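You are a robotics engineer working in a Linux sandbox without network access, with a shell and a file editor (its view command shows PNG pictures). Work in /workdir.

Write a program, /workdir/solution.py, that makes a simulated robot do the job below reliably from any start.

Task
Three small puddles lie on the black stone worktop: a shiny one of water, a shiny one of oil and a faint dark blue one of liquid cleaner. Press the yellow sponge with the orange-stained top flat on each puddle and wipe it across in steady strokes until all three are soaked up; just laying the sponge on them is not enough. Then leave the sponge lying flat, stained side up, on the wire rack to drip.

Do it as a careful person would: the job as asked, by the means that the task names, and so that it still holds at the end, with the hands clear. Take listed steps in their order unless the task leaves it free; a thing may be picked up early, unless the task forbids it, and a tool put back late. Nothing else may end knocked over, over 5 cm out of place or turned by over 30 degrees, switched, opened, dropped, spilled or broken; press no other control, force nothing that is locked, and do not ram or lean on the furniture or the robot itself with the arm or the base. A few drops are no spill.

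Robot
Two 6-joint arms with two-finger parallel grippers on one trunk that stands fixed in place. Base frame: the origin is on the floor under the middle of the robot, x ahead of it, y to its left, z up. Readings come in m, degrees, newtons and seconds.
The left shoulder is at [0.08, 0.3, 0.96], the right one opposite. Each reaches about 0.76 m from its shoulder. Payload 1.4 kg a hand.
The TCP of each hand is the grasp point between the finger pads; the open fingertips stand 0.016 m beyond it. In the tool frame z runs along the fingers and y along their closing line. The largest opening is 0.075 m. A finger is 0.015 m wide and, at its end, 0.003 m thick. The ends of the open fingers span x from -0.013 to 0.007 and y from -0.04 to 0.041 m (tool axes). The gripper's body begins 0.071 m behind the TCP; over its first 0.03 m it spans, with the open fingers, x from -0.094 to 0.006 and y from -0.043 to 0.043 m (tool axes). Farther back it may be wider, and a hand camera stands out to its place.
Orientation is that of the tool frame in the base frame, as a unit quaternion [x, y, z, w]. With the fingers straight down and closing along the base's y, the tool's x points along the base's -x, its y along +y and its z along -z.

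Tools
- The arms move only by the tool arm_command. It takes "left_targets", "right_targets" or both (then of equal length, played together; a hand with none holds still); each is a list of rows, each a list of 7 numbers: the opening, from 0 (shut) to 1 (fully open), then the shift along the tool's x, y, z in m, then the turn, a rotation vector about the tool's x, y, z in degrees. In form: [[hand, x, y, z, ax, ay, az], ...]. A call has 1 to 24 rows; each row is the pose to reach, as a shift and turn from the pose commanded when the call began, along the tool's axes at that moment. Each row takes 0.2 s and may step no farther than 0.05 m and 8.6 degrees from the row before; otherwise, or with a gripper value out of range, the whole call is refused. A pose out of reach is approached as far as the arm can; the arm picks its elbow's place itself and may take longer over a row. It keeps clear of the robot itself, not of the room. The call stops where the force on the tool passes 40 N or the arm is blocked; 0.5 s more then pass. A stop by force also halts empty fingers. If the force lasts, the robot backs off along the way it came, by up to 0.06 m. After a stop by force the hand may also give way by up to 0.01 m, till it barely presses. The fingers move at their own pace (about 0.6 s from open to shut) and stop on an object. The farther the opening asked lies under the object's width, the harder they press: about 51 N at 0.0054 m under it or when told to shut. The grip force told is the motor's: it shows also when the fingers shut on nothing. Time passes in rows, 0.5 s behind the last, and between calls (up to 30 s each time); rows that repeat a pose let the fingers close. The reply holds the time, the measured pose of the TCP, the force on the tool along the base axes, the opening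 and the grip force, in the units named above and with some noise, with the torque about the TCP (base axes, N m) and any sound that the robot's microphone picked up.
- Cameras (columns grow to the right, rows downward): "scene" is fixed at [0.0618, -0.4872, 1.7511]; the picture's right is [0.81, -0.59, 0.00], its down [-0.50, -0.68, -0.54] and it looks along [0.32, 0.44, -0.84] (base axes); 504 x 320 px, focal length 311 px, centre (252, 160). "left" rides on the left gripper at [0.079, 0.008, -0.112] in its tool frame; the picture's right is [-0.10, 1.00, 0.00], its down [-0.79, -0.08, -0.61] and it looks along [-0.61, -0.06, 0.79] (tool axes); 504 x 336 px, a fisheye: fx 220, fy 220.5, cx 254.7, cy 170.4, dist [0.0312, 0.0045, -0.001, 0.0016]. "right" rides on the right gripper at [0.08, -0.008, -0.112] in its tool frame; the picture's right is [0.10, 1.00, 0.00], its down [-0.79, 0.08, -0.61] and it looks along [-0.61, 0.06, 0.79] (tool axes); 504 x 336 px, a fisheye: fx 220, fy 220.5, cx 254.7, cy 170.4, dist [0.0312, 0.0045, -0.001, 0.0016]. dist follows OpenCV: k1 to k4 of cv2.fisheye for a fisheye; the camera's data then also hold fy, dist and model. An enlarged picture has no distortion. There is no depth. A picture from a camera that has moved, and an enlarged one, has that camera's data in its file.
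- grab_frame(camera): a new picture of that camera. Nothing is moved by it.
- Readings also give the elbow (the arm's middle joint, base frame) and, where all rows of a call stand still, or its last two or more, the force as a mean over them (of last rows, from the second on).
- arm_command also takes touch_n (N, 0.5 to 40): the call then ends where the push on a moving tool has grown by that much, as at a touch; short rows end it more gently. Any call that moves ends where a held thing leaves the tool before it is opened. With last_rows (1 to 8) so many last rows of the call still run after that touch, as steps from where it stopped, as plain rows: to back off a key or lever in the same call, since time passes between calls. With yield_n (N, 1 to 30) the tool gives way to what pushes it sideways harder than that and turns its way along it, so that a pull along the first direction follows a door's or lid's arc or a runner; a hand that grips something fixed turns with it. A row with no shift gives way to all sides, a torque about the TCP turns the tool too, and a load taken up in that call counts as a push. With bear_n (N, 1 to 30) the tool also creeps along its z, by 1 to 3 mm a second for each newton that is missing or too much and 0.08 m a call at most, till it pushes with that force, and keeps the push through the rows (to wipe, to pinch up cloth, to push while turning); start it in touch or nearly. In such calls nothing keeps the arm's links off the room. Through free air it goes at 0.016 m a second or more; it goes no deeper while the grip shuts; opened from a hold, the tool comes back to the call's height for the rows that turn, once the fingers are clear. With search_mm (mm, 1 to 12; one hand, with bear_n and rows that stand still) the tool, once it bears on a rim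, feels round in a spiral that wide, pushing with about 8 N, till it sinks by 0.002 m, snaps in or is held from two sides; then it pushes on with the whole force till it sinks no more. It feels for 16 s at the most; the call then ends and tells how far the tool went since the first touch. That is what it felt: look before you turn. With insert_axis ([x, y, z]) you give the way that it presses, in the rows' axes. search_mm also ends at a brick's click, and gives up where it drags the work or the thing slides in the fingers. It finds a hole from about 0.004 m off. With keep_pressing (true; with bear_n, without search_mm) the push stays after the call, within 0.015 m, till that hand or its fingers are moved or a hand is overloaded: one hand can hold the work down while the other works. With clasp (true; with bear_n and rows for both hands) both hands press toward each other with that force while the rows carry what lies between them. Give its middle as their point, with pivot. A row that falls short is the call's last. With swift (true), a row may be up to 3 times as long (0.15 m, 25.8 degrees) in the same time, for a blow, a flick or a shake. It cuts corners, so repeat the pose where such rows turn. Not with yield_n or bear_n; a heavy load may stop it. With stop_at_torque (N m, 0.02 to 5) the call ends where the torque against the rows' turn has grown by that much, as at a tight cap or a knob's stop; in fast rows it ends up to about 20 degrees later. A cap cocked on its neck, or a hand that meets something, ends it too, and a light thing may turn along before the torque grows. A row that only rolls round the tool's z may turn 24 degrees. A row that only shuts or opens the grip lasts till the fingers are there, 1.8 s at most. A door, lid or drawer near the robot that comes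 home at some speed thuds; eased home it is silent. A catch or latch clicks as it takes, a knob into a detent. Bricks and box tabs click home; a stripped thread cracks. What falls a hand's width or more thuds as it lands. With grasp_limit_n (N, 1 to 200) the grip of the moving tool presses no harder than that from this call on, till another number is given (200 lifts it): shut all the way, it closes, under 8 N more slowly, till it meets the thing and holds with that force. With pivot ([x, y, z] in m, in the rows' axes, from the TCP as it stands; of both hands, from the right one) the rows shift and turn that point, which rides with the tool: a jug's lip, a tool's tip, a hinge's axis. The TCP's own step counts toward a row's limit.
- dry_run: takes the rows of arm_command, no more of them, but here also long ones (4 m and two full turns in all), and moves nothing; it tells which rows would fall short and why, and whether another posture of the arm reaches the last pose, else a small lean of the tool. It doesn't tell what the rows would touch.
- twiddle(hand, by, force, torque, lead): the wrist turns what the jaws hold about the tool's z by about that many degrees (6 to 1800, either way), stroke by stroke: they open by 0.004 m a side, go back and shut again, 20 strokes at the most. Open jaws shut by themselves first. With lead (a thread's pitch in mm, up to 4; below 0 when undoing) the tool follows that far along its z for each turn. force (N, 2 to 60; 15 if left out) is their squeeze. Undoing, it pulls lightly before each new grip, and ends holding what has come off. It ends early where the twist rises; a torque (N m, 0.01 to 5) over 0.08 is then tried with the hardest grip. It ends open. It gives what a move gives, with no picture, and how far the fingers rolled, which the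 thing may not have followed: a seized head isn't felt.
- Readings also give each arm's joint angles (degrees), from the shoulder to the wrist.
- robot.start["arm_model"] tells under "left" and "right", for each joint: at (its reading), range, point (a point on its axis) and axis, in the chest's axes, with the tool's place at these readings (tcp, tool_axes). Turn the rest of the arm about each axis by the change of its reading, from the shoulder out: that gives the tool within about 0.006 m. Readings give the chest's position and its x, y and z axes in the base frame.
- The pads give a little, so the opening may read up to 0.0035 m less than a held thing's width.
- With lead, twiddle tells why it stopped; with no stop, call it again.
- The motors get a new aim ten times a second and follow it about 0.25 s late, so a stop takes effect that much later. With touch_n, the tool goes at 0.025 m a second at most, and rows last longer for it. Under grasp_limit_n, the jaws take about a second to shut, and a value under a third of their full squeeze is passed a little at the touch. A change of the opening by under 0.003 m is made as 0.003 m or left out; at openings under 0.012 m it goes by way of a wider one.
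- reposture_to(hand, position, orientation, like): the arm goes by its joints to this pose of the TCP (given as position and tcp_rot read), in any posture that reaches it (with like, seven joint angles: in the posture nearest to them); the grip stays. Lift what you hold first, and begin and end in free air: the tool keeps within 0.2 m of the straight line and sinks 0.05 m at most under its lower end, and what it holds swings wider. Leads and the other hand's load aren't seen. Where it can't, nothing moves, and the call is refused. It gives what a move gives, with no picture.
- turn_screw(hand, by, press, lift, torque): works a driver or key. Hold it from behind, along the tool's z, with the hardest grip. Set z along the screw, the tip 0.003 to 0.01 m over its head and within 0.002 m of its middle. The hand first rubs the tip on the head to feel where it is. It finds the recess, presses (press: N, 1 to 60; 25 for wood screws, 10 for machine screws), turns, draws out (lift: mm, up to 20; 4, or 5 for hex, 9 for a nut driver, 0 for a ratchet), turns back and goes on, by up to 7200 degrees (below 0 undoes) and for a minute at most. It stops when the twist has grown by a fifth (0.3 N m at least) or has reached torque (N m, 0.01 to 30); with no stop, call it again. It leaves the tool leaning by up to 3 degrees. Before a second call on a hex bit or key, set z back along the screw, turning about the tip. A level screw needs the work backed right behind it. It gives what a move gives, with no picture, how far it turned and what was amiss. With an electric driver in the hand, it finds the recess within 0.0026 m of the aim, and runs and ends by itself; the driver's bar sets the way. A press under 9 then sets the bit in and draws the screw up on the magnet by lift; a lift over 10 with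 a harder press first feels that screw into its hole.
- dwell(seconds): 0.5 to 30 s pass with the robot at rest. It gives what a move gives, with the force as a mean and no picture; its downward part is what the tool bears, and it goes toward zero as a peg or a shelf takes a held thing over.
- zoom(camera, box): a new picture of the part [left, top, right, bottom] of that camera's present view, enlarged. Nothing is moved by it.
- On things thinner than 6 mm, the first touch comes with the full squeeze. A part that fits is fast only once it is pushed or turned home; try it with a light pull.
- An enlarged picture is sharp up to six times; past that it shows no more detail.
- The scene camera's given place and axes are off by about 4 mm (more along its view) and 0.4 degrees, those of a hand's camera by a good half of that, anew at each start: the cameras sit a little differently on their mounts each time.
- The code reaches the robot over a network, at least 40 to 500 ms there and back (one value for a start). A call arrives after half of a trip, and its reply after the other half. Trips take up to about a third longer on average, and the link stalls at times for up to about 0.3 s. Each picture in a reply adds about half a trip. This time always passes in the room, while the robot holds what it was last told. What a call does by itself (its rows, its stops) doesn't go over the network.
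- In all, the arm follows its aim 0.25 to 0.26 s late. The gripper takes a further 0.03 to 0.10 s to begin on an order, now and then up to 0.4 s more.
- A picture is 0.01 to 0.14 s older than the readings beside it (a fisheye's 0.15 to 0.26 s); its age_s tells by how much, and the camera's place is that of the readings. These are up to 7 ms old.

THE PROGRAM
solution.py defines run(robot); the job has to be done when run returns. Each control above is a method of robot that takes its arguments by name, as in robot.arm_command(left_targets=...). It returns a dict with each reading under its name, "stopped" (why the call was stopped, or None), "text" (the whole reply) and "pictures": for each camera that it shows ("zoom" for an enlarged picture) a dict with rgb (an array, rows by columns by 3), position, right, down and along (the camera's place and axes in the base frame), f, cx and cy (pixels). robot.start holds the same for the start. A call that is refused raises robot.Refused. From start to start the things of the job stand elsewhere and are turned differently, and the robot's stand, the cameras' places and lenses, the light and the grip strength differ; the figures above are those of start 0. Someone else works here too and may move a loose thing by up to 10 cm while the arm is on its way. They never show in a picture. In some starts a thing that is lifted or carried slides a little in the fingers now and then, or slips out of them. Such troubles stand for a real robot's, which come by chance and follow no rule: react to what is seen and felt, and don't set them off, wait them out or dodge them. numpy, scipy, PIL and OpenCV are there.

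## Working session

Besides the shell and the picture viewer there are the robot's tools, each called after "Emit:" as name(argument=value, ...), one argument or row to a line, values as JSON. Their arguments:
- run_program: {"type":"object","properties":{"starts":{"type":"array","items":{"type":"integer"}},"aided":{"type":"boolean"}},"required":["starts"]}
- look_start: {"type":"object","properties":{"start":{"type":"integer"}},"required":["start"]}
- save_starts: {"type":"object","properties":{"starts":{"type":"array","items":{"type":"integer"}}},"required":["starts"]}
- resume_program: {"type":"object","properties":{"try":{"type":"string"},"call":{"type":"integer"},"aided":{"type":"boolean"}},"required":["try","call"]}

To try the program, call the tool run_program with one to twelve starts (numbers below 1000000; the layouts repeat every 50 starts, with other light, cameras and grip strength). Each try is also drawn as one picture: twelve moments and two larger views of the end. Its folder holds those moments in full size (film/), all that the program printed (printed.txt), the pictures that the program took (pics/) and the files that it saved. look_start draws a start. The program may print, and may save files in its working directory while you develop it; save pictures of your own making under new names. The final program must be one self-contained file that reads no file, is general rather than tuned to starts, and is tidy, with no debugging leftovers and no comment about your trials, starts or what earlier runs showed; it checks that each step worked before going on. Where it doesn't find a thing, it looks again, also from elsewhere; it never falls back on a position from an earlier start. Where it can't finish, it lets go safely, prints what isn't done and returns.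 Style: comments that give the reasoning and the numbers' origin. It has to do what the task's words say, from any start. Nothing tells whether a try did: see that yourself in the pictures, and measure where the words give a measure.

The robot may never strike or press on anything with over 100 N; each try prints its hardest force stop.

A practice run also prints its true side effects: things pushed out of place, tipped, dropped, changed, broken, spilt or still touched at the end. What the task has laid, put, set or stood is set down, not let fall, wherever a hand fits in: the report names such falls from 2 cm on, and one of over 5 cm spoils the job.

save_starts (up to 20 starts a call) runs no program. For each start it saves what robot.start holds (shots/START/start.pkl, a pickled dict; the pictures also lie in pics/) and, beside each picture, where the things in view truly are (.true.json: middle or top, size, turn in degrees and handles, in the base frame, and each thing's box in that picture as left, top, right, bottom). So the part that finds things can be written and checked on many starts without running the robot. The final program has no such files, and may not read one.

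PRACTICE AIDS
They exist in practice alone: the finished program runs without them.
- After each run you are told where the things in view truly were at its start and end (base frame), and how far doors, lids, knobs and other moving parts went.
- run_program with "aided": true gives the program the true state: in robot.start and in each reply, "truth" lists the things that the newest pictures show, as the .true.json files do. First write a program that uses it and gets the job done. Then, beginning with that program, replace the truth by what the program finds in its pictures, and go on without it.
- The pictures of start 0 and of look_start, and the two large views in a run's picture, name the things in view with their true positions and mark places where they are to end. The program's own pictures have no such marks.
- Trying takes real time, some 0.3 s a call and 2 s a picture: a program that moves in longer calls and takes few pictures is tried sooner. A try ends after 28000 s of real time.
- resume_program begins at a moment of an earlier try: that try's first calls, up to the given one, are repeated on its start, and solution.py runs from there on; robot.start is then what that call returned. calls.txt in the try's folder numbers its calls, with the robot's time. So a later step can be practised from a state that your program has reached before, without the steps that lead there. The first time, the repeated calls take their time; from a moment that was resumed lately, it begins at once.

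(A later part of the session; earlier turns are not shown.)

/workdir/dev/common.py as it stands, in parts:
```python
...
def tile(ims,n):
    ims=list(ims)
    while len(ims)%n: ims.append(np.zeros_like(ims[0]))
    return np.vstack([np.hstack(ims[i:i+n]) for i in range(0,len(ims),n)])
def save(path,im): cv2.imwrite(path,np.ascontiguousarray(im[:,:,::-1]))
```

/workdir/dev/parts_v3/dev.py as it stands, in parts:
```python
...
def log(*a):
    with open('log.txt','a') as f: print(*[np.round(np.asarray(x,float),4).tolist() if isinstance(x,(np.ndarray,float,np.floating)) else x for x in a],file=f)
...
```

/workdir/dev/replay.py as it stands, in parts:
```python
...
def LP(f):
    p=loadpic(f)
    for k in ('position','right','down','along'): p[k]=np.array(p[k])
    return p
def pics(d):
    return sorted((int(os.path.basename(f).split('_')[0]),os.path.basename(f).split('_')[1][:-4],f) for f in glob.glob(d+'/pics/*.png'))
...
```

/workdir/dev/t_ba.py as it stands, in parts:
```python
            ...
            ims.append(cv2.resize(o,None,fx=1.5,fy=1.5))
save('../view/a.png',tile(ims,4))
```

```bash
cd /workdir/dev; grep -B12 'SETBACK the sponge slipped' ../runs/029_start109/log.txt | cut -c1-170; awk '/^tow left \[0.5832, 0.0585/{f=1} /^SETBACK the sponge isn/{if(f)exit} f' ../runs/029_start45/log.txt | grep -v 'hue\|^rack\|scene fit' | cut -c1-150; cat > t_e.py <<'EOF'
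from replay import *
d='../runs/029_start45'
P=pics(d); L=[i for i,p in enumerate(P) if p[1]=='left']
# the first left picture of a run of single ones
sel=[]
for i in L:
    if P[i+1][1]=='zoom' and P[i+2][1]=='scene' if i+2<len(P) else False: sel.append(i)
i=sel[0]; j=L.index(i)
ims=[cv2.resize(LP(P[k][2])['rgb'],(504,336)) for k in L[j-4:j+1]+[i+1]]
save('../view/a.png',tile(ims,3))
EOF
python t_e.py
```

```text
  r t=154.7 p=[0.503, 0.059, 0.961] off=[-1, 1, 3] rot=[0, -1, 0] tilt=43 hd=17 F=[-5.8, -4.6, -1.3] w=0.075 gf=0.1
  end [0.0001, -0.0002, 0.0005] [-0.0009, -0.0007, 0.0145] [0.108, 0.094, 0.076]
  r t=156.2 p=[0.504, 0.06, 0.958] off=[1, 1, 9] rot=[1, -1, 0] tilt=43 hd=17 F=[0.3, 0.5, 1.8] w=0.075 gf=0.1
  end [0.0001, 0.0001, 0.0003] [0.0005, -0.0005, 0.0119] [0.116, 0.095, 0.074]
  r t=157.7 p=[0.503, 0.062, 0.949] off=[0, 1, 9] rot=[0, -1, 0] tilt=43 hd=17 F=[0.2, 1.0, 1.0] w=0.075 gf=0.1
  end [0.0001, 0.0008, -0.0002] [0.0002, -0.0003, 0.0035] [0.118, 0.085, 0.063]
  r t=159.3 p=[0.503, 0.061, 0.944] off=[1, 0, 7] rot=[0, -1, 0] tilt=43 hd=17 F=[-0.7, 0.2, 1.8] w=0.075 gf=0.1
  end [0.0004, 0.0005, -0.0001] [-0.0002, -0.0005, -0.0016] [0.124, 0.083, 0.063]
entered
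  r t=160.9 p=[0.505, 0.063, 0.947] off=[2, 2, 11] rot=[1, -1, 0] tilt=43 hd=17 F=[-2.7, -2.4, 0.6] w=0.035 gf=7.6 STOP stopped in row 3 (right hand): the held thing left
gripped 0.035 7.6 [-0.004, 0.0031, 0.0002]
  r t=162.1 p=[0.505, 0.063, 0.967] off=[0, 0, -1] rot=[0, 0, 0] tilt=44 hd=17 F=[-4.3, -3.4, -2.0] w=0.0416 gf=1.5
SETBACK the sponge slipped out ([0.512, 0.067, 0.953], 20.4, 0.973)
tow left [0.5832, 0.0585, 0.927] 6.5912 44 0 [-0.0, -0.04, -0.01] 0
  l t=285.2 p=[0.3, 0.154, 1.037] off=[0, -3, -3] rot=[0, 0, 0] tilt=12 hd=-31 F=[-2.9, 1.6, -3.3] w=0.0749 gf=0.0
  l t=286.9 p=[0.416, 0.087, 1.01] off=[-73, 42, 15] rot=[-3, 14, -12] tilt=32 hd=-10 F=[-3.8, 4.6, -1.9] w=0.0749 gf=0.1
hand fit [-0.0012, 0.0025, -0.0013] [6.9026, -0.067, -0.5392] 0.975 0.001 [0.0002, -0.0064, 0.0048]
  l t=288.3 p=[0.417, 0.086, 1.012] off=[-119, 73, 82] rot=[-10, 14, -11] tilt=32 hd=-10 F=[-2.6, 3.7, -2.5] w=0.0749 gf=0.0
  end [-0.0445, 0.0267, 0.0202] [-0.1096, 0.048, 0.0379] [0.043, 0.021, 0.019]
SETBACK the sponge moved as the fingers went round it ([0.578, 0.061, 0.927], 7.0, 0.954)
  l t=290.4 p=[0.314, 0.208, 1.083] off=[158, -355, 43] rot=[-3, -3, -100] tilt=14 hd=-30 F=[0.1, -1.9, -2.1] w=0.0749 gf=0.0
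  r t=294.8 p=[0.162, -0.559, 1.019] off=[6, 4, -21] rot=[0, 0, 0] tilt=12 hd=-70 F=[-0.8, 1.7, -2.3] w=0.0749 gf=0.0
survey ([0.578, 0.061, 0.927], 7.0, 0.954)
  r t=302.3 p=[0.342, -0.246, 1.017] off=[7, 5, -23] rot=[0, 0, 0] tilt=12 hd=10 F=[-6.3, -2.4, -3.6] w=0.0749 gf=0.0
  r t=304.0 p=[0.426, -0.23, 1.078] off=[6, 7, -22] rot=[0, 0, 0] tilt=24 hd=15 F=[-4.5, 0.6, -4.2] w=0.0749 gf=0.1
  r t=307.4 p=[0.308, -0.153, 1.018] off=[8, 3, -22] rot=[0, 0, 0] tilt=12 hd=31 F=[-0.8, -0.8, 0.1] w=0.0749 gf=0.1
  r t=309.4 p=[0.416, -0.086, 1.08] off=[9, 5, -20] rot=[0, 0, 0] tilt=28 hd=15 F=[-3.8, -3.4, -3.4] w=0.0749 gf=0.0
inset -0.0604
take left [34, 36, 38, 40, 42, 44, 46] None
tow left [0.5833, 0.0587, 0.927] 6.4774 48 0 [-0.0, -0.04, -0.01] -15
  l t=316.9 p=[0.054, 0.07, 1.096] off=[-246, -87, 56] rot=[-4, -3, -62] tilt=17 hd=-93 F=[2.8, -0.5, 0.4] w=0.0749 gf=0.0
  l t=317.8 p=[0.054, 0.07, 1.096] off=[-435, 24, 101] rot=[12, 37, -91] tilt=17 hd=-93 F=[2.8, -1.2, -0.9] w=0.0749 gf=0.2
```

View /workdir/view/a.png

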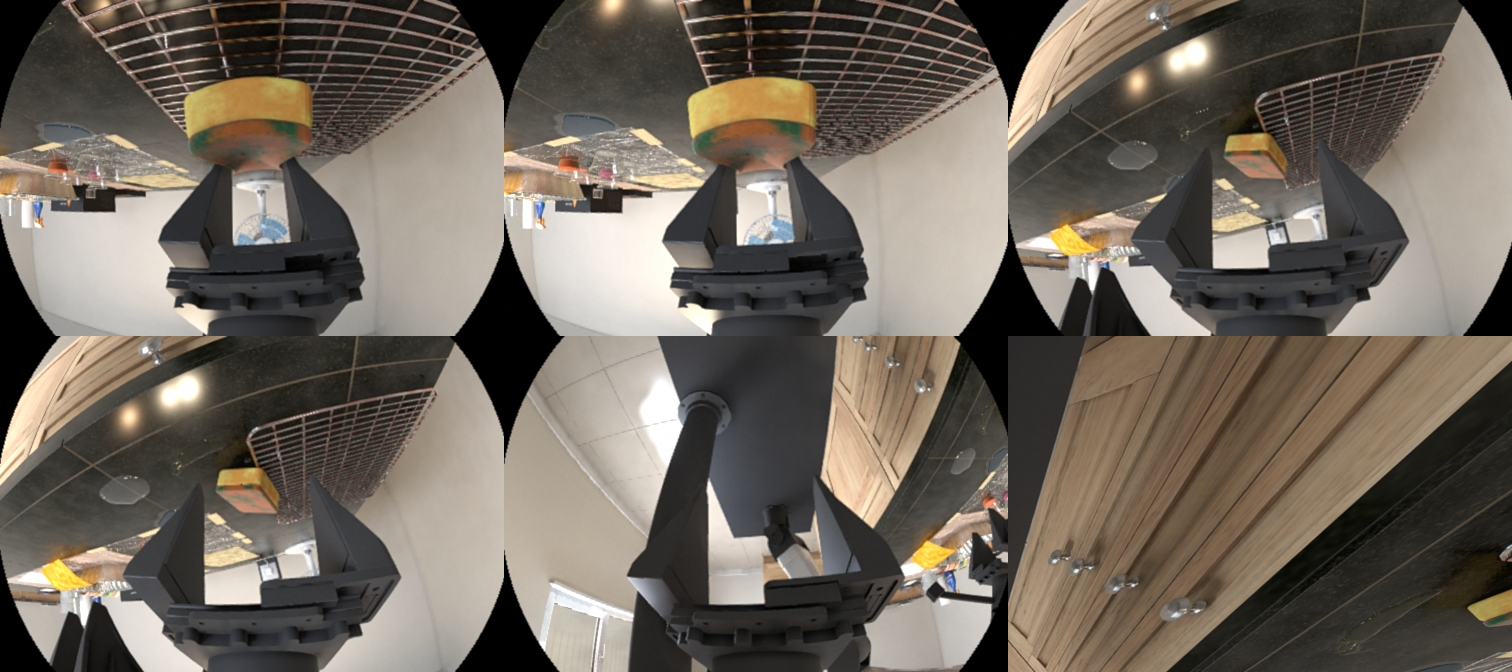

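```bash
cd /workdir/dev; ls ../runs/029_start45 | head; grep -E '^ *[0-9]+ 28[5-9]\.' ../runs/029_start45/calls.txt; python - <<'EOF'
import glob,re
for f in sorted(glob.glob('/workdir/runs/02[0-9]*/log.txt')):
    prev=None; L=[l for l in open(f)]
    for i,l in enumerate(L):
        m=re.search(r't=([\d.]+).*w=([\d.]+) gf=([\d.]+)',l)
        if not m: continue
        t,w,g=map(float,m.groups())
        if prev and prev[2]>4.5 and prev[1]<0.037 and w<0.07 and (g<4 or w>0.0375) and 'INJECT' not in L[i-1]: print(f[14:27],prev,(t,w,g),'STOP' in l, 'STOP' in L[i-1] or 'STOP' in L[i-2])
        prev=(t,w,g)
EOF
```

```text
calls.txt
film
film.png
log.txt
pics
printed.txt
solution.py
298 285.2 s arm_command
299 286.9 s arm_command
300 287.0 s grab_frame
301 287.2 s zoom
302 288.3 s arm_command
303 288.4 s grab_frame
304 288.7 s grab_frame
027_start27/l (399.2, 0.0353, 8.3) (400.7, 0.0518, 3.8) False False
029_start109/ (160.9, 0.035, 7.6) (162.1, 0.0416, 1.5) False True
029_start109/ (282.3, 0.0342, 7.2) (283.4, 0.0482, 4.3) False False
```

```bash
cd /workdir/dev; grep -B4 -A6 't=400.7' ../runs/027_start27/log.txt | cut -c1-160; echo; grep -B4 -A6 't=283.4' ../runs/029_start109/log.txt | cut -c1-160; cat > /tmp/fs.py <<'EOF'
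import numpy as np
def run(robot):
    for k in range(2):
        r=robot.arm_command(left_targets=[[1,0,0,0.03*(i+1),0,0,0] for i in range(4)] if k==0 else [[1,0,0,-0.02,0,0,0]]*2)
        print(r['text'],r['stopped'],[k for k in r if k not in('text','pictures')])
EOF
cp /tmp/fs.py ../solution.py
```

```text
gripped 0.0353 8.7 [-0.002, -0.0028, 0.0026]
  r t=398.4 p=[0.535, -0.041, 0.958] off=[-8, 1, -10] rot=[-1, 0, 0] tilt=46 hd=-10 F=[-4.0, -3.5, -3.4] w=0.0353 gf=7.5
  r t=399.2 p=[0.535, -0.04, 0.973] off=[-8, 1, -8] rot=[-1, 0, 0] tilt=46 hd=-10 F=[-7.6, -6.5, -4.4] w=0.0353 gf=8.3
slid [0.0007, 0.0003, -0.0044] [0.09, 0.055, 0.065]
  r t=400.7 p=[0.523, 0.001, 0.973] off=[-8, 0, -7] rot=[-1, 1, 0] tilt=45 hd=3 F=[-3.6, -3.7, -1.5] w=0.0518 gf=3.8
slid [0.0004, 0.0014, -0.0051] [0.089, 0.051, 0.06]
  r t=402.2 p=[0.52, 0.041, 0.977] off=[-7, 0, -4] rot=[-1, 0, 0] tilt=46 hd=15 F=[-7.5, -6.5, -3.2] w=0.0353 gf=7.6
slid [0.0018, 0.0, -0.0055] [0.074, 0.047, 0.052]
  r t=403.3 p=[0.521, 0.042, 0.976] off=[-5, 0, 2] rot=[0, 0, 0] tilt=46 hd=15 F=[1.0, -1.1, 1.8] w=0.0353 gf=7.1
  r t=404.2 p=[0.52, 0.042, 0.969] off=[-6, 0, 0] rot=[-1, 0, 0] tilt=46 hd=15 F=[4.6, 3.3, 3.2] w=0.0353 gf=7.8
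  r t=405.5 p=[0.516, 0.08, 0.965] off=[-7, -2, -3] rot=[0, 0, 0] tilt=46 hd=28 F=[-7.7, -7.1, -2.4] w=0.0353 gf=7.6

  r t=281.1 p=[0.508, -0.016, 0.965] off=[-1, -1, 4] rot=[0, 0, 0] tilt=36 hd=15 F=[-2.9, -3.0, -1.0] w=0.0342 gf=7.6
slid [0.0011, 0.0007, -0.005] [0.083, 0.065, 0.047]
  r t=282.3 p=[0.502, 0.024, 0.964] off=[-2, 1, 3] rot=[1, 0, 0] tilt=37 hd=16 F=[-7.2, -6.7, -3.8] w=0.0342 gf=7.2
slid [0.0014, 0.0004, -0.0049] [0.083, 0.065, 0.055]
  r t=283.4 p=[0.497, 0.06, 0.963] off=[-1, -1, 2] rot=[0, 0, 0] tilt=37 hd=17 F=[-3.8, -4.2, -1.2] w=0.0482 gf=4.3
set down [0.507, 0.0588, 0.935] 20
  r t=284.4 p=[0.5, 0.062, 0.949] off=[3, 1, 9] rot=[1, -1, 0] tilt=37 hd=17 F=[9.1, 8.9, 6.3] w=0.0344 gf=8.1
  r t=285.2 p=[0.501, 0.064, 0.946] off=[4, 3, 13] rot=[1, -2, 0] tilt=38 hd=17 F=[3.7, 4.5, 5.1] w=0.0344 gf=8.2
  r t=286.6 p=[0.498, 0.061, 0.939] off=[1, 0, 6] rot=[1, -1, 0] tilt=37 hd=17 F=[0.3, -0.1, 1.2] w=0.0744 gf=0.1
  r t=288.1 p=[0.484, 0.056, 0.991] off=[1, 0, -2] rot=[0, 0, 0] tilt=36 hd=17 F=[-9.6, -8.9, -5.8] w=0.0744 gf=0.0
  r t=293.6 p=[0.225, -0.522, 1.038] off=[0, 0, -2] rot=[0, 0, 0] tilt=12 hd=-53 F=[-0.3, -0.6, -0.1] w=0.0744 gf=0.1
```

Emit:
resume_program(
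  try="029_start45",
  call=301,
  aided=true,
)

```text
start 45: the program ran to its end; ended at 289 s after 2 calls; force stops 0; side effects: none; picture: runs/030_start45/film.png
truly, at the start (base frame, m): sponge middle [0.636, 0.029, 0.917]; drying rack top [0.65, 0.21, 0.918], turned 0.0 degrees; drying rack middle [0.65, 0.21, 0.909], turned 0.0 degrees; top left island unit drawer middle [0.617, 0.01, 0.769], slid to 0.0 (shut 0.0, open 0.475); middle island unit drawer middle [0.617, -0.6, 0.768], slid to 0.0 (shut 0.0, open 0.475)
truly, at the end (base frame, m): sponge middle [0.578, 0.061, 0.927]; drying rack top [0.65, 0.212, 0.918], turned 0.0 degrees; drying rack middle [0.65, 0.212, 0.909], turned 0.0 degrees; top left island unit drawer middle [0.617, 0.01, 0.769], slid to 0.0 (shut 0.0, open 0.475); empty portion cup middle [0.76, -0.155, 0.917], turned -90.0 degrees; cup of orange wash middle [0.779, -0.282, 0.917], turned -90.0 degrees
truly, parts that move: top left island unit drawer slides from 0 (shut) to 475 (open) mm: 0 at the start, 0 to 0 on the way, 0 at the end; middle island unit drawer slides from 0 (shut) to 475 (open) mm: 0 at the start, 0 to 0 on the way, 0 at the end; second left island unit drawer slides from 0 (shut) to 475 (open) mm: 0 at the start, 0 to 0 on the way, 0 at the end; third left island unit drawer slides from 0 (shut) to 475 (open) mm: 0 at the start, 0 to 0 on the way, 0 at the end
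64]
left_wrist_force: [-2.3, 4.2, -2.8]
left_moment: [-0.02, 0.06, -0.07]
left_grip_width: 0.0749
left_gripper_force: 0.1
left_joint angles: [38.2, 20.6, 0.0, 75.4, 61.7, 113.8, 20.6]
left_elbow: [0.149, 0.23, 1.2072]
left hand out of reach, approached as far as the arm can: row 1 (row 1: the arm would meet the other arm; short by 0.028 m and 0.0 degrees)
right_position: [0.4147, -0.0863, 1.0803]
right_tcp_rot: [-0.129, 0.961, 0.034, 0.243]
right_wrist_force: [-4.1, -3.1, -3.3]
right_moment: [0.02, -0.02, 0.04]
right_grip_width: 0.0749
right_gripper_force: 0.0
right_joint angles: [32.6, 20.5, 0.0, 58.5, 73.8, 98.0, 15.5]
right_elbow: [0.1551, -0.2388, 1.207]
left joints allow a turn about the tool's z of: [0.0, -100.0]
chest position: [-0.0001, -0.0, 0.96]
chest axes: [[1.0, 0.0, 0.0], [0.0, 1.0, 0.0], [0.0, 0.0, 1.0]] None ['stopped', 'clock', 'left_position', 'left_tcp_rot', 'left_wrist_force', 'left_moment', 'left_grip_width', 'left_gripper_force', 'left_joint angles', 'left_elbow', 'left hand out of reach, approached as far as the arm can', 'right_position', 'right_tcp_rot', 'right_wrist_force', 'right_moment', 'right_grip_width', 'right_gripper_force', 'right_joint angles', 'right_elbow', "left joints allow a turn about the tool's z of", 'chest position', 'chest axes', 'truth']
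clock: 289.3
left_position: [0.4089, 0.0841, 1.0206]
left_tcp_rot: [0.109, 0.956, 0.086, 0.26]
left_wrist_force: [0.5, 0.4, -0.9]
left_moment: [-0.09, 0.01, -0.13]
left_grip_width: 0.0749
left_gripper_force: 0.0
left_joint angles: [39.3, 20.5, 0.0, 73.0, 65.2, 114.2, 21.7]
left_elbow: [0.1471, 0.2289, 1.207]
right_position: [0.4147, -0.0862, 1.0803]
right_tcp_rot: [-0.129, 0.961, 0.034, 0.243]
right_wrist_force: [-2.1, -2.3, -3.6]
right_moment: [0.07, -0.01, 0.04]
right_grip_width: 0.0749
right_gripper_force: 0.0
right_joint angles: [32.6, 20.5, 0.0, 58.5, 73.8, 98.0, 15.5]
right_elbow: [0.1551, -0.2388, 1.207]
left joints allow a turn about the tool's z of: [40.0, -90.0]
chest position: [-0.0001, -0.0, 0.96]
chest axes: [[1.0, 0.0, 0.0], [0.0, 1.0, 0.0], [0.0, 0.0, 1.0]] None ['stopped', 'clock', 'left_position', 'left_tcp_rot', 'left_wrist_force', 'left_moment', 'left_grip_width', 'left_gripper_force', 'left_joint angles', 'left_elbow', 'right_position', 'right_tcp_rot', 'right_wrist_force', 'right_moment', 'right_grip_width', 'right_gripper_force', 'right_joint angles', 'right_elbow', "left joints allow a turn about the tool's z of", 'chest position', 'chest axes', 'truth']
```

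```bash
cd /workdir/dev; ls; wc -l parts/*; cat parts/a_base*
```

```text
build.sh
common.py
e1.py
e2.py
e3.py
e4.py
e5.py
e6.py
e7.py
e8.py
e9.py
ends.py
final.sh
inj1.py
inj2.py
inj3.py
kin.py
lg.sh
lib0.py
look.py
parts
parts_v1
parts_v2
parts_v3
replay.py
sheet.py
solution_021.py
stats.py
t_all.py
t_ba.py
t_bring.py
t_col.py
t_corr.py
t_e.py
t_edge.py
t_end.py
t_fing.py
t_fing2.py
t_fing3.py
t_fit.py
t_hand.py
t_ik.py
t_low.py
t_mos.py
t_occ.py
t_plan.py
t_plan2.py
t_pud.py
t_rack.py
t_reach.py
t_rem.py
t_size.py
t_stain.py
v1.py
x1.py
x2.py
x3.py
x4.py
x5.py
  240 parts/a_base.py
  174 parts/b_sponge.py
  119 parts/c_map.py
  102 parts/d_puddle.py
   34 parts/dev.py
  164 parts/e_scene.py
  178 parts/f_grip.py
  337 parts/g_job.py
 1348 total
"""Wipes three puddles off a worktop with a sponge and leaves the sponge on the wire rack.

1. Find the rack, the sponge and the puddles. A puddle counts where two cameras agree on it.
2. Take the sponge by its long sides, guided by the hand's camera. If the arm can't take it
   where it lies, first bring it nearer.
3. Press it down and draw it over each puddle in straight, overlapping strokes.
4. Put it back, look at the worktop again and wipe up whatever is left.
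5. Lay it on the rack, stand back and check how it lies.

Lengths are in metres and angles in degrees, in the base frame unless said otherwise.
A heading is a turn about the vertical from the base's x; the sponge's is that of its long axis.
"""

import contextlib
import itertools

import cv2
import numpy as np
from scipy import ndimage
from scipy.optimize import least_squares, minimize
from scipy.spatial.transform import Rotation

# Measured sizes of the things; where they stand is found anew in the pictures.
TABLE = 0.900                             # height of the worktop
SPONGE = np.array([0.094, 0.064, 0.034])  # length, width, thickness
RACK = np.array([0.38, 0.26, 0.018])      # length, width, height

OPENING = 0.075  # the gripper's widest, from the robot's description
UP = np.array([0.0, 0.0, 1.0])


class Setback(Exception):
    """A step didn't work: let go, look again and try anew."""


class GiveUp(Exception):
    """Trying anew won't help."""


# ---------------------------------------------------------------- geometry


def turn(axis, degrees):
    return Rotation.from_euler(axis, degrees, degrees=True).as_matrix()


def spin(vector):
    return Rotation.from_rotvec(vector, degrees=True).as_matrix()


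def spin_of(rot):
    return Rotation.from_matrix(rot).as_rotvec(degrees=True)


def unit(heading):
    return turn("z", heading)[:, 0]


def heading_of(rot):
    """Heading of the sponge or of the tool, read from the y axis, which both keep about level."""
    return np.degrees(np.arctan2(-rot[0, 1], rot[1, 1]))


def folded(heading, to, period=180):
    """Of the headings that are alike for a symmetric thing, the one nearest to `to`."""
    return (heading - to + period / 2) % period - period / 2 + to


def tool_rotation(heading, tilt):
    """Fingers tilted from straight down towards the heading, closing across it."""
    return turn("z", heading) @ turn("y", -tilt) @ np.diag([-1.0, 1.0, -1.0])


def box_corners(centre, half, heading=0):
    signs = np.array(list(itertools.product((-1, 1), repeat=3)))
    return centre + (signs * half) @ turn("z", heading).T


def sponge_corners(centre, heading):
    return box_corners(centre, SPONGE / 2, heading)


def project(picture, points):
    """Pixel (column, row) of each point, in a plain or a fisheye picture."""
    ray = np.asarray(points, float) - picture["position"]
    x, y, z = ray @ picture["right"], ray @ picture["down"], ray @ picture["along"]
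    if picture.get("model") == "fisheye":
        r = np.hypot(x, y) + 1e-12
        theta = np.arctan2(r, z)
        scale = theta * (1 + sum(k * theta ** (2 * i + 2) for i, k in enumerate(picture["dist"]))) / r
    else:
        scale = 1 / np.maximum(z, 1e-3)
    fy = picture.get("fy", picture["f"])
    return np.stack([picture["cx"] + picture["f"] * x * scale, picture["cy"] + fy * y * scale], -1)


def along_ray(picture, points, height):
    """Where the camera's rays through the points meet a level plane."""
    ray = points - picture["position"]
    return picture["position"] + ray * (height - picture["position"][2]) / ray[..., 2:]


# ---------------------------------------------------------------- the arms


class Linkage:
    """An arm's geometry, from the robot's own model, to tell beforehand what the arm can reach.

    The first joint swings a plane in which shoulder, elbow and wrist bend; the last two joints
    yaw and roll the tool. The model lists seven joints, of which the third stays at zero.
    """

    def __init__(self, start, hand):
        model = start["arm_model"][hand]
        point = np.array(model["point"]) + start["chest position"]
        axis = np.array(model["axis"])
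        self.range = np.array(model["range"])[[1, 3, 4, 5, 6]]
        self.base = point[0] * [1, 1, 0]
        self.shoulder_out = np.linalg.norm((point[1] - point[0])[:2])
        self.shoulder_z = point[1][2]
        upper, fore = point[3] - point[1], point[4] - point[3]
        self.upper, self.fore = np.linalg.norm(upper), np.linalg.norm(fore)
        self.elbow_zero = model["at"][3] - np.degrees(np.arccos(upper @ fore / self.upper / self.fore))
        wrist = point[6] + axis[6] * ((point[5] - point[6]) @ axis[6])
        self.wrist_link = np.linalg.norm(wrist - point[4])
        self.wrist_in_tool = np.array(model["tool_axes"]) @ (wrist - model["tcp"] - start["chest position"])

    def solve(self, pos, rot):
        """How far the arm is from full stretch at this pose, and its joint angles from the shoulder on."""
        wrist = pos + rot @ self.wrist_in_tool
        out = (wrist - self.base) * [1, 1, 0]
        radius = np.linalg.norm(out)
        out /= radius
        side, z = np.cross(UP, out), rot[:, 2]
        yaw = np.arcsin(np.clip(z @ side, -1, 1))
        pitch = np.arctan2(z @ out, -z[2])
        r = radius - self.wrist_link * np.sin(pitch) - self.shoulder_out
        h = wrist[2] + self.wrist_link * np.cos(pitch) - self.shoulder_z
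        span = np.hypot(r, h)
        bend = np.arccos(np.clip((span**2 - self.upper**2 - self.fore**2) / (2 * self.upper * self.fore), -1, 1))
        shoulder = np.arctan2(r, h) - np.arctan2(self.fore * np.sin(bend), self.upper + self.fore * np.cos(bend))
        level = side - z * (z @ side)
        roll = np.arctan2(np.cross(level, rot[:, 1]) @ z, level @ rot[:, 1])
        shoulder, elbow = np.degrees(shoulder), np.degrees(bend) + self.elbow_zero
        joints = [shoulder, elbow, 180 - np.degrees(pitch) - shoulder - elbow, 90 - np.degrees(yaw), np.degrees(roll)]
        return self.upper + self.fore - span, np.array(joints)

    def spare(self, pos, rot):
        """Reach left over at this pose; a degree from a joint's limit counts as 2 mm."""
        slack, joints = self.solve(pos, rot)
        return min(slack, 0.002 * np.min(np.minimum(joints - self.range[:, 0], self.range[:, 1] - joints)))


class Arm:
    """One arm, moved by poses in the base frame. `pos` and `rot` are as read, `aim_*` as commanded."""

    def __init__(self, robot, hand):
        self.robot, self.hand = robot, hand
        self.linkage = Linkage(robot.start, hand)
        self.outward = 1 if hand == "left" else -1
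        self.opening = 1.0
        self.camera_offset = 0.0  # how far the camera sees its own fingers off to the side
        self.drift = np.zeros(3)  # how far this hand sees things from where the scene camera does
        self.last_drift = np.zeros(3)  # the same at the last look, even if that wasn't believed
        self.read(robot.start)
        self.aim_pos, self.aim_rot = self.pos, self.rot

    def read(self, reply):
        self.reply = reply; self.force = np.array(reply[self.hand + "_wrist_force"]); self.width = reply[self.hand + "_grip_width"]  # DEV
        self.pos = np.array(reply[self.hand + "_position"])
        self.rot = Rotation.from_quat(reply[self.hand + "_tcp_rot"]).as_matrix()
        self.grip_force = reply[self.hand + "_gripper_force"]

    def bearing(self, pos):
        x, y, _ = pos - self.linkage.base
        return np.degrees(np.arctan2(y, x))

    def steps_through(self, poses, speed):
        """Poses for rows of 0.2 s along straight lines; 7 degrees a row stays under the limit of 8.6."""
        steps = []
        last_pos, last_rot = self.aim_pos, self.aim_rot
        for pos, rot in poses:
            # A row out of reach would leave the commanded pose unknown, so stay 2 mm short of full stretch.
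            pos = pos - unit(self.bearing(pos)) * max(0, 0.002 - self.linkage.solve(pos, rot)[0])
            shift, twist = pos - last_pos, spin_of(last_rot.T @ rot)
            count = int(np.ceil(max(np.linalg.norm(shift) / (0.2 * speed), np.linalg.norm(twist) / 7, 1e-6)))
            steps += [(last_pos + shift * k, last_rot @ spin(twist * k)) for k in np.linspace(0, 1, count + 1)[1:]]
            last_pos, last_rot = pos, rot
        return steps

    def follow(self, poses, speed=0.2, settle=0, **options):
        """Goes through the poses and rests for `settle` rows. False if the robot reports its load lost."""
        steps = self.steps_through(poses, speed)
        steps += [steps[-1] if steps else (self.aim_pos, self.aim_rot)] * settle
        for first in range(0, len(steps), 24):  # a call takes 24 rows at most
            chunk = steps[first:first + 24]
            rows = [np.r_[self.opening, self.aim_rot.T @ (pos - self.aim_pos), spin_of(self.aim_rot.T @ rot)].tolist()
                    for pos, rot in chunk]
            reply = self.robot.arm_command(**{self.hand + "_targets": rows}, **options)
            self.read(reply)
            self.aim_pos, self.aim_rot = chunk[-1]
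            show(self)  # DEV
            if reply["stopped"]:
                self.aim_pos, self.aim_rot = self.pos, self.rot
                if "left the tool" in reply["stopped"]:
                    return False
                raise Setback(f"the {self.hand} arm ran into something")
        return True

    def move(self, pos, rot=None, **options):
        self.follow([(pos, self.aim_rot if rot is None else rot)], **options)

    def set_opening(self, width):
        self.opening = width / OPENING
        self.follow([], settle=3)  # 0.6 s, the fingers' time for their whole way

    def hold_height(self, height):
        """Goes by the height read, since the joints' friction leaves the tool up to 15 mm off its aim."""
        for _ in range(4):
            if abs(height - self.pos[2]) > 0.005:
                self.move(self.aim_pos + (height - self.pos[2]) * UP, speed=0.08)

    def release(self):
        """Opens, and draws the fingers up and a little back, away from the sponge's far end."""
        self.set_opening(OPENING)
        self.move(self.aim_pos + 0.06 * UP - 0.015 * unit(heading_of(self.aim_rot)), speed=0.08)

    def swing_to(self, bearing):
        """Swings round the shoulder, drawn in and 14 cm up, clear of the worktop and of the other arm."""
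        now = self.bearing(self.aim_pos)
        bearings = np.linspace(now, bearing, 2 + int(abs(bearing - now) / 25))
        self.follow([(self.linkage.base + 0.28 * unit(b) + (TABLE + 0.14) * UP, tool_rotation(b, 12))
                     for b in bearings], speed=0.22)

    def stand_back(self):
        """Rises straight up from the worktop, then swings aside, out of the scene camera's way."""
        if self.pos[2] < TABLE + 0.09:
            self.move(self.aim_pos + (TABLE + 0.10 - self.pos[2]) * UP, speed=0.12)
        if abs(self.bearing(self.aim_pos) - 70 * self.outward) > 1:
            self.swing_to(70 * self.outward)
```

```bash
cd /workdir/dev; cat parts/g_job*
```

```text
# ---------------------------------------------------------------- taking the sponge

FINGERTIP = np.array([-0.003, 0.0, 0.016])  # in the tool's axes, from the robot's description
ENTRY = 0.015  # the fingers go round the sponge this much too high, as the arm's height jumps when it stretches


def reaches(arm, rack, centre, heading, tilt, short=0):
    """Whether the arm can hold the sponge over this place with 10 mm to spare for corrections."""
    pos, rot = grip_pose(centre, rack.resting(centre, heading)[1], tilt, short)
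    return arm.linkage.spare(pos + arm.drift + OVER_TABLE * UP, rot) > 0.01


def camera_clears(rack, point, heading, tilt):
    """The hand's camera hangs 15 cm behind the fingertips, and past a tilt of 42 too low to pass over the rack."""
    return tilt <= 42 or rack.inset(point - 0.15 * unit(heading)) < -0.02


def can_grasp(arm, rack, centre, heading, tilt, short=0):
    """Whether the arm reaches the sponge, coming from 9 cm behind it, with fingers and camera clear of the rack."""
    fingers = box_corners(centre - short * unit(heading), [0.015, 0.042, 0], heading)
    # A finger that comes down on the rim leaves the grip too high, which does for towing but not for wiping.
    free = rack.inset(fingers).max() < (0 if short else -0.008) and all(
        camera_clears(rack, centre - back * unit(heading), heading, tilt) for back in (0, 0.09))
    raised = rack.inset(centre) > 0 or rack.props(centre, heading)
    return (free or raised) and reaches(arm, rack, centre, heading, tilt, short)


def grasp_tilt(arm, rack, centre, heading, tilts, short=0):
    """The first of the tilts at which the arm can take the sponge, or None."""
    heading = folded(heading, arm.bearing(centre))
    return next((tilt for tilt in tilts if can_grasp(arm, rack, centre, heading, tilt, short)), None)


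def handy_places(arm, scene, centre, heading, tilt):
    """Places on the worktop, and turns of the sponge, at which the arm can take it; the least change first.

    They lie no farther from the robot than the sponge does, where other things stand, and still
    do if the sponge ends up 15 mm too far out, 5 mm aside or turned by 6 degrees.
    """
    changes = itertools.product(np.arange(-0.24, 0.01, 0.02), np.arange(-0.24, 0.25, 0.02), range(-60, 61, 15))
    for dx, dy, twist in sorted(changes, key=lambda change: np.hypot(*change[:2]) + 0.0007 * abs(change[2])):
        place = np.array([centre[0] + dx, centre[1] + dy, TABLE + SPONGE[2] / 2])
        if (scene.rack.overlap(place, heading + twist) < -0.015
                and sponge_corners(place, heading + twist)[:, 0].min() > scene.front
                and all(grasp_tilt(arm, scene.rack, place + [0.015, aside, 0], heading + twist + turned, [tilt])
                        for aside in (-0.005, 0.005) for turned in (-6, 6))):
            yield place, twist


def sight(arm, rack, centre, heading):
    """The sponge's centre and axes as a hand hovering behind it sees them, if it is still at this place."""
    look = Look(arm.robot, arm.hand)
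    if arm.opening == 1:
        arm.camera_offset = finger_offset(look.whole, arm.pos, arm.rot)
    _, expected = rack.resting(centre, heading)
    for close in look.close_up(centre, [0.08, 0.08, 0.035]):
        mask = sponge_mask(close, centre)
        if mask is None:
            break
        seen, axes, share = fit_sponge(close, mask, centre, expected, [0.02, 0.02, 0.015, 4, 4, 8])
        seen = seen - arm.camera_offset * arm.rot[:, 1]
        # With the tool's misread turn taken out, the two cameras mostly agree within 15 mm. If they don't,
        # the sponge may have been moved; it hasn't if a new look with both gives the same difference.
        drift = expected @ axes.T @ (seen - arm.pos) - (centre - arm.pos)
        log("hand fit", seen - centre, spin_of(expected.T @ axes), share, arm.camera_offset, drift)  # DEV
        known, arm.last_drift = (arm.drift, arm.last_drift), drift
        if share > 0.6 and (np.hypot(*drift[:2]) < 0.015 or np.linalg.norm(drift - known, axis=1).min() < 0.008):
            arm.drift = drift
            return seen, axes
    raise Setback("the sponge isn't where it was seen")


def go_round(arm, rack, centre, heading, tilt, short=0):
    """Brings the open fingers round the sponge; returns its centre and axes as the hand sees them.

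    They have 5 mm to spare on each side, less than the arm's error, and a finger that lands on an edge
    would tip the sponge. So they come in from its end, with a look and a correction at every step.
    """
    pos, rot = grip_pose(centre, rack.resting(centre, heading)[1], tilt)
    above = pos - 0.09 * unit(heading) + 0.06 * UP
    arm.opening = 1.0
    arm.swing_to(arm.bearing(above))
    arm.move(above, rot, settle=2)
    first, axes = sight(arm, rack, centre, heading)
    _, rot = grip_pose(first, axes, tilt)

    def miss(back=0, high=0):
        """The way, in the sponge's axes, to a place so far behind and above the grip."""
        return GRIP + [-back, 0, high] - axes.T @ (arm.pos - seen)

    def step(shift):
        arm.move(arm.aim_pos + axes @ shift, rot, speed=0.05, settle=3)  # the picture is older than its pose
        now = see_end(arm, seen, axes)
        log("  end", axes.T @ (now - first), axes.T @ (arm.pos - now) - GRIP, STRENGTH[-3:])  # DEV
        if np.linalg.norm(now - first) > 0.022:  # a misread turn of 6 degrees makes 12 mm over the way in
            raise Setback("the sponge moved as the fingers went round it")
        return now

    seen = first
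    for back in 0.092, 0.079, 0.066:  # at the last, the fingertips are 10 mm short of its end
        seen = step(miss(back, ENTRY))
    for _ in range(3):
        if abs(miss()[1]) > 0.003:
            seen = step(miss() * [0, 1, 0])
    for back in np.linspace(0.066, short, 4)[1:]:
        seen = step(miss(back, ENTRY))
        if miss(back)[0] > 0.012:  # friction holds the arm back by a third of that
            raise Setback("the fingers don't get round the sponge")
    for _ in range(6):
        if not -0.002 < miss()[2] < 0.004:
            seen = step(np.clip(miss(), -0.009, 0.009) * [0, 1, 1])
    log("entered")  # DEV
    return seen, axes


def tow(arm, rack, centre, heading, tilt, short, goal, twist):
    """Holds the sponge lightly, so far short of its middle, and draws it to the goal while turning it."""
    log("tow", arm.hand, centre, heading, tilt, short, goal - centre, twist)  # DEV
    go_round(arm, rack, centre, heading, tilt, short)
    arm.set_opening(0.046)  # a harder squeeze on its end would push it out of the fingers
    log("towing", arm.width, arm.grip_force)  # DEV
    start, start_rot = grip_pose(centre, rack.resting(centre, heading)[1], tilt, short)
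    end, end_rot = grip_pose(goal, turn("z", heading + twist), tilt, short)
    end = end + arm.pos - start
    arm.hold_height(arm.pos[2] + 0.012)  # so that the fingertips don't rub
    arm.move(np.r_[end[:2], arm.aim_pos[2]], end_rot @ start_rot.T @ arm.aim_rot, speed=0.06)
    arm.hold_height(end[2])
    arm.release()


def nudge_path(arm, rack, centre, goal, twist):
    """Poses that turn the sponge and slide it a little towards the goal with the fingertips on its top, or None.

    Pulled at its top, the sponge may tip instead of sliding, the more easily the nearer the tips are
    to its edge. So they go 2 cm at most, too little to topple it, and less if they fall short of its middle.
    """
    bearing = arm.bearing(centre)
    shares = np.linspace(0, 1, 7)
    headings = bearing + twist * (shares - 0.5)
    for short, tilt in itertools.product((0, 0.01, 0.02), range(24, 55, 2)):
        pull = (goal - centre) * (0.02 - short) / max(0.02, np.linalg.norm(goal - centre))
        tips = centre + SPONGE[2] / 2 * UP - short * unit(bearing) + np.outer(shares, pull * [1, 1, 0])
        rots = [tool_rotation(heading, tilt) for heading in headings]
        poses = [(tip - rot @ FINGERTIP, rot) for tip, rot in zip(tips, rots)]
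        if (all(arm.linkage.spare(pos + arm.drift, rot) > 0.008 for pos, rot in poses)
                and all(camera_clears(rack, tip, heading, tilt) for tip, heading in zip(tips, headings))):
            log("nudge", arm.hand, centre, twist, short, tilt, pull)  # DEV
            return poses
    return None


def nudge(arm, rack, centre, heading, poses):
    """Moves the sponge along a nudge_path, with the fingertips 3 cm apart so that they can turn it."""
    pos, rot = poses[0]
    arm.opening = 0.03 / OPENING
    arm.swing_to(arm.bearing(centre))
    arm.move(pos + 0.06 * UP - 0.07 * unit(heading_of(rot)), rot, settle=2)
    sight(arm, rack, centre, heading)
    arm.move(pos + arm.drift + 0.025 * UP)
    arm.hold_height(pos[2] + arm.drift[2] - 0.01)  # a dent of 1 cm gives the tips their hold
    log("pressed", arm.pos - pos - arm.drift, truth_now(arm.robot))  # DEV
    offset = arm.aim_pos - pos
    arm.follow([(pos + offset, rot) for pos, rot in poses], speed=0.04, settle=1)
    log("nudged", arm.pos - poses[-1][0] - arm.drift, truth_now(arm.robot))  # DEV
    arm.move(arm.aim_pos + 0.09 * UP, speed=0.1)


def rack_place(arm, rack, tilt):
    """(Inset, centre, heading) of the place that the arm reaches farthest inside the rack; 5 cm is enough."""
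    places = [(rack.centre + rack.axes @ [x, y, SPONGE[2] / 2], heading)
              for x in np.arange(-0.13, 0.131, 0.01) for y in np.arange(-0.08, 0.081, 0.01)
              for heading in (0, -20 * arm.outward, -40 * arm.outward)]
    options = [(round(min(rack.inset(sponge_corners(*place)).min(), 0.05), 3), *place) for place in places]
    options.sort(key=lambda option: (-option[0], np.linalg.norm(option[1] - arm.linkage.base)))
    return next((option for option in options if reaches(arm, rack, *option[1:], tilt)), (-np.inf, None, None))


# ---------------------------------------------------------------- the job

ON_RACK = 0.012  # the sponge is on the rack if all of it lies this far inside; the cameras judge that to 1 cm


class Job:
    def __init__(self, robot):
        self.left, self.right = Arm(robot, "left"), Arm(robot, "right")
        self.scene = Scene(robot, {"left": self.left, "right": self.right})
        self.grip = None
        self.home = None  # where the sponge is put while the worktop is looked at: where it was first taken

    def persist(self, step, *arguments):
        """Does a step; after a setback it lets go and begins that step again."""
        for _ in range(8):
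            try:
                return step(*arguments)
            except Setback as setback:
                reason = str(setback)
                log("SETBACK", reason, truth_now(self.scene.robot))  # DEV
                self.let_go()
        raise GiveUp(reason)

    def let_go(self):
        """Sets the sponge down where it is, if it is still held, and opens the hand."""
        grip, self.grip = self.grip, None
        if grip:
            with contextlib.suppress(Setback):
                if grip.arm.grip_force >= HOLDING:
                    grip.lower()
            with contextlib.suppress(Setback):
                grip.arm.release()

    def set_down(self, centre, heading):
        self.grip.carry_to(centre, heading)
        log("set down", centre, heading)  # DEV
        self.let_go()

    def bring_near(self, arm, tilt):
        """Tows the sponge to where the arm can take it; if no hand gets round it, nudges it till one does."""
        rack, (centre, heading) = self.scene.rack, self.scene.sponge
        helpers = sorted((self.left, self.right), key=lambda helper: np.linalg.norm(centre - helper.linkage.base))
        # At 28 mm short of the middle the fingers still hold 25 mm of the sponge. With no drag on the
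        # soft wrist, the tool may tilt 4 degrees more than in wiping.
        for short, helper in itertools.product((0, 0.014, 0.028), helpers):
            helper_tilt = grasp_tilt(helper, rack, centre, heading, range(40, 51, 2), short)
            heading = folded(heading, helper.bearing(centre))
            for place, twist in handy_places(arm, self.scene, centre, heading, tilt) if helper_tilt else ():
                if can_grasp(helper, rack, place, heading + twist, helper_tilt, short):
                    return tow(helper, rack, centre, heading, helper_tilt, short, place, twist)
        for helper in helpers:
            for place, twist in itertools.islice(handy_places(helper, self.scene, centre, heading, tilt), 3):
                poses = nudge_path(helper, rack, centre, place, twist)
                if poses:
                    return nudge(helper, rack, centre, heading, poses)
        raise GiveUp("the sponge lies out of reach")

    def take(self, arm, tilts):
        """Takes the sponge, as last surveyed, at the first of the tilts that will do, and returns that tilt."""
        for _ in range(8):
            rack, (centre, heading) = self.scene.rack, self.scene.sponge
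            heading = folded(heading, arm.bearing(centre))
            tilt = grasp_tilt(arm, rack, centre, heading, tilts)
            log("take", arm.hand, tilts, tilt)  # DEV
            if tilt and not rack.props(centre, heading):  # a leaning sponge would sit askew, so it is laid flat first
                seen, axes = go_round(arm, rack, centre, heading, tilt)
                self.grip = Grip(arm, self.scene, centre, heading)
                self.grip.close(seen, axes)
                return tilt
            self.bring_near(arm, tilts[-1])
            self.scene.survey()
        raise GiveUp("the sponge can't be brought within reach")

    def wipe_lane(self, stroke, tilts):
        if self.grip:
            self.scene.check_rack()
        else:
            self.scene.survey()
            self.take(self.right, tilts)
            self.home = self.home or self.grip.place
        if clears(self.scene.rack, stroke, 0.002):
            self.grip.stroke(*stroke)

    def move_sponge(self, centre, heading):
        if not self.grip:
            self.scene.survey()
            self.take(self.right, TILTS)
        self.set_down(centre, heading)

    def wipe_dry(self, puddles):
        """Wipes with the right hand, on whose side the puddles lie, till none of them shows any more."""
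        wet = {liquid: np.vstack([spot.points for spot in pair]) for liquid, pair in puddles.items()}
        for _ in range(3):
            rack = self.scene.rack
            strokes = plan_strokes(wet.values(), rack, self.scene.front)
            tilts = [tilt for tilt in TILTS
                     if all(reaches(self.right, rack, start, heading, tilt) for start, _, heading in strokes)]
            for stroke in strokes:
                self.persist(self.wipe_lane, stroke, tilts or TILTS[-1:])
            if self.home:
                self.persist(self.move_sponge, *self.home)  # a hand that holds the sponge would hide the worktop
            wet = self.persist(self.scene.still_wet, puddles)
            if not wet:
                return
        raise GiveUp(f"some {' and '.join(wet)} is left")

    def wipe_puddles(self):
        missing = list(LIQUIDS)
        while missing:
            puddles = self.persist(self.scene.find_puddles, missing)
            if not puddles:
                raise GiveUp(f"no {' or '.join(missing)} is to be seen")
            self.wipe_dry(puddles)
            missing = [liquid for liquid in missing if liquid not in puddles]
            if missing:  # the sponge itself may hide a puddle, so it is moved to where another one was
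                spot, _ = next(iter(puddles.values()))
                self.home = spot.points.mean(0) + SPONGE[2] / 2 * UP, 0
                self.persist(self.move_sponge, *self.home)

    def lies_on_rack(self):
        """Stands back and looks; the survey finds only a sponge that lies stained side up."""
        self.scene.survey()
        log("inset", self.scene.rack.inset(sponge_corners(*self.scene.sponge)).min())  # DEV
        return self.scene.rack.inset(sponge_corners(*self.scene.sponge)).min() > ON_RACK

    def lay_on_rack(self):
        if self.lies_on_rack():
            return
        insets = {arm: {tilt: rack_place(arm, self.scene.rack, tilt)[0] for tilt in TILTS}
                  for arm in (self.right, self.left)}
        # The right hand has just put the sponge down and can take it again as it lies, so it goes
        # first if it gets the sponge 28 mm inside, twice the error of setting it down.
        arm = max(insets, key=lambda arm: min(max(insets[arm].values()), 0.028))
        wanted = min(max(insets[arm].values()), 0.04)
        if wanted <= ON_RACK:
            raise GiveUp("the rack is out of reach")
        tilt = self.take(arm, [tilt for tilt in TILTS if insets[arm][tilt] >= wanted])
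        inset, *place = rack_place(arm, self.scene.rack, tilt)
        if inset <= ON_RACK:
            raise Setback("the rack has been moved")
        self.set_down(*place)
        if not self.lies_on_rack():
            raise Setback("the sponge doesn't lie well on the rack")

    def leave_on_rack(self):
        self.persist(self.lay_on_rack)


def run(robot):
    job = Job(robot)
    for step, name in (job.wipe_puddles, "wiping up the puddles"), (job.leave_on_rack, "laying the sponge on the rack"):
        try:
            step()
        except (GiveUp, robot.Refused) as reason:
            print(f"Not done: {name} ({reason}).")
            with contextlib.suppress(Setback, robot.Refused):
                job.let_go()
                job.scene.stand_back()
```

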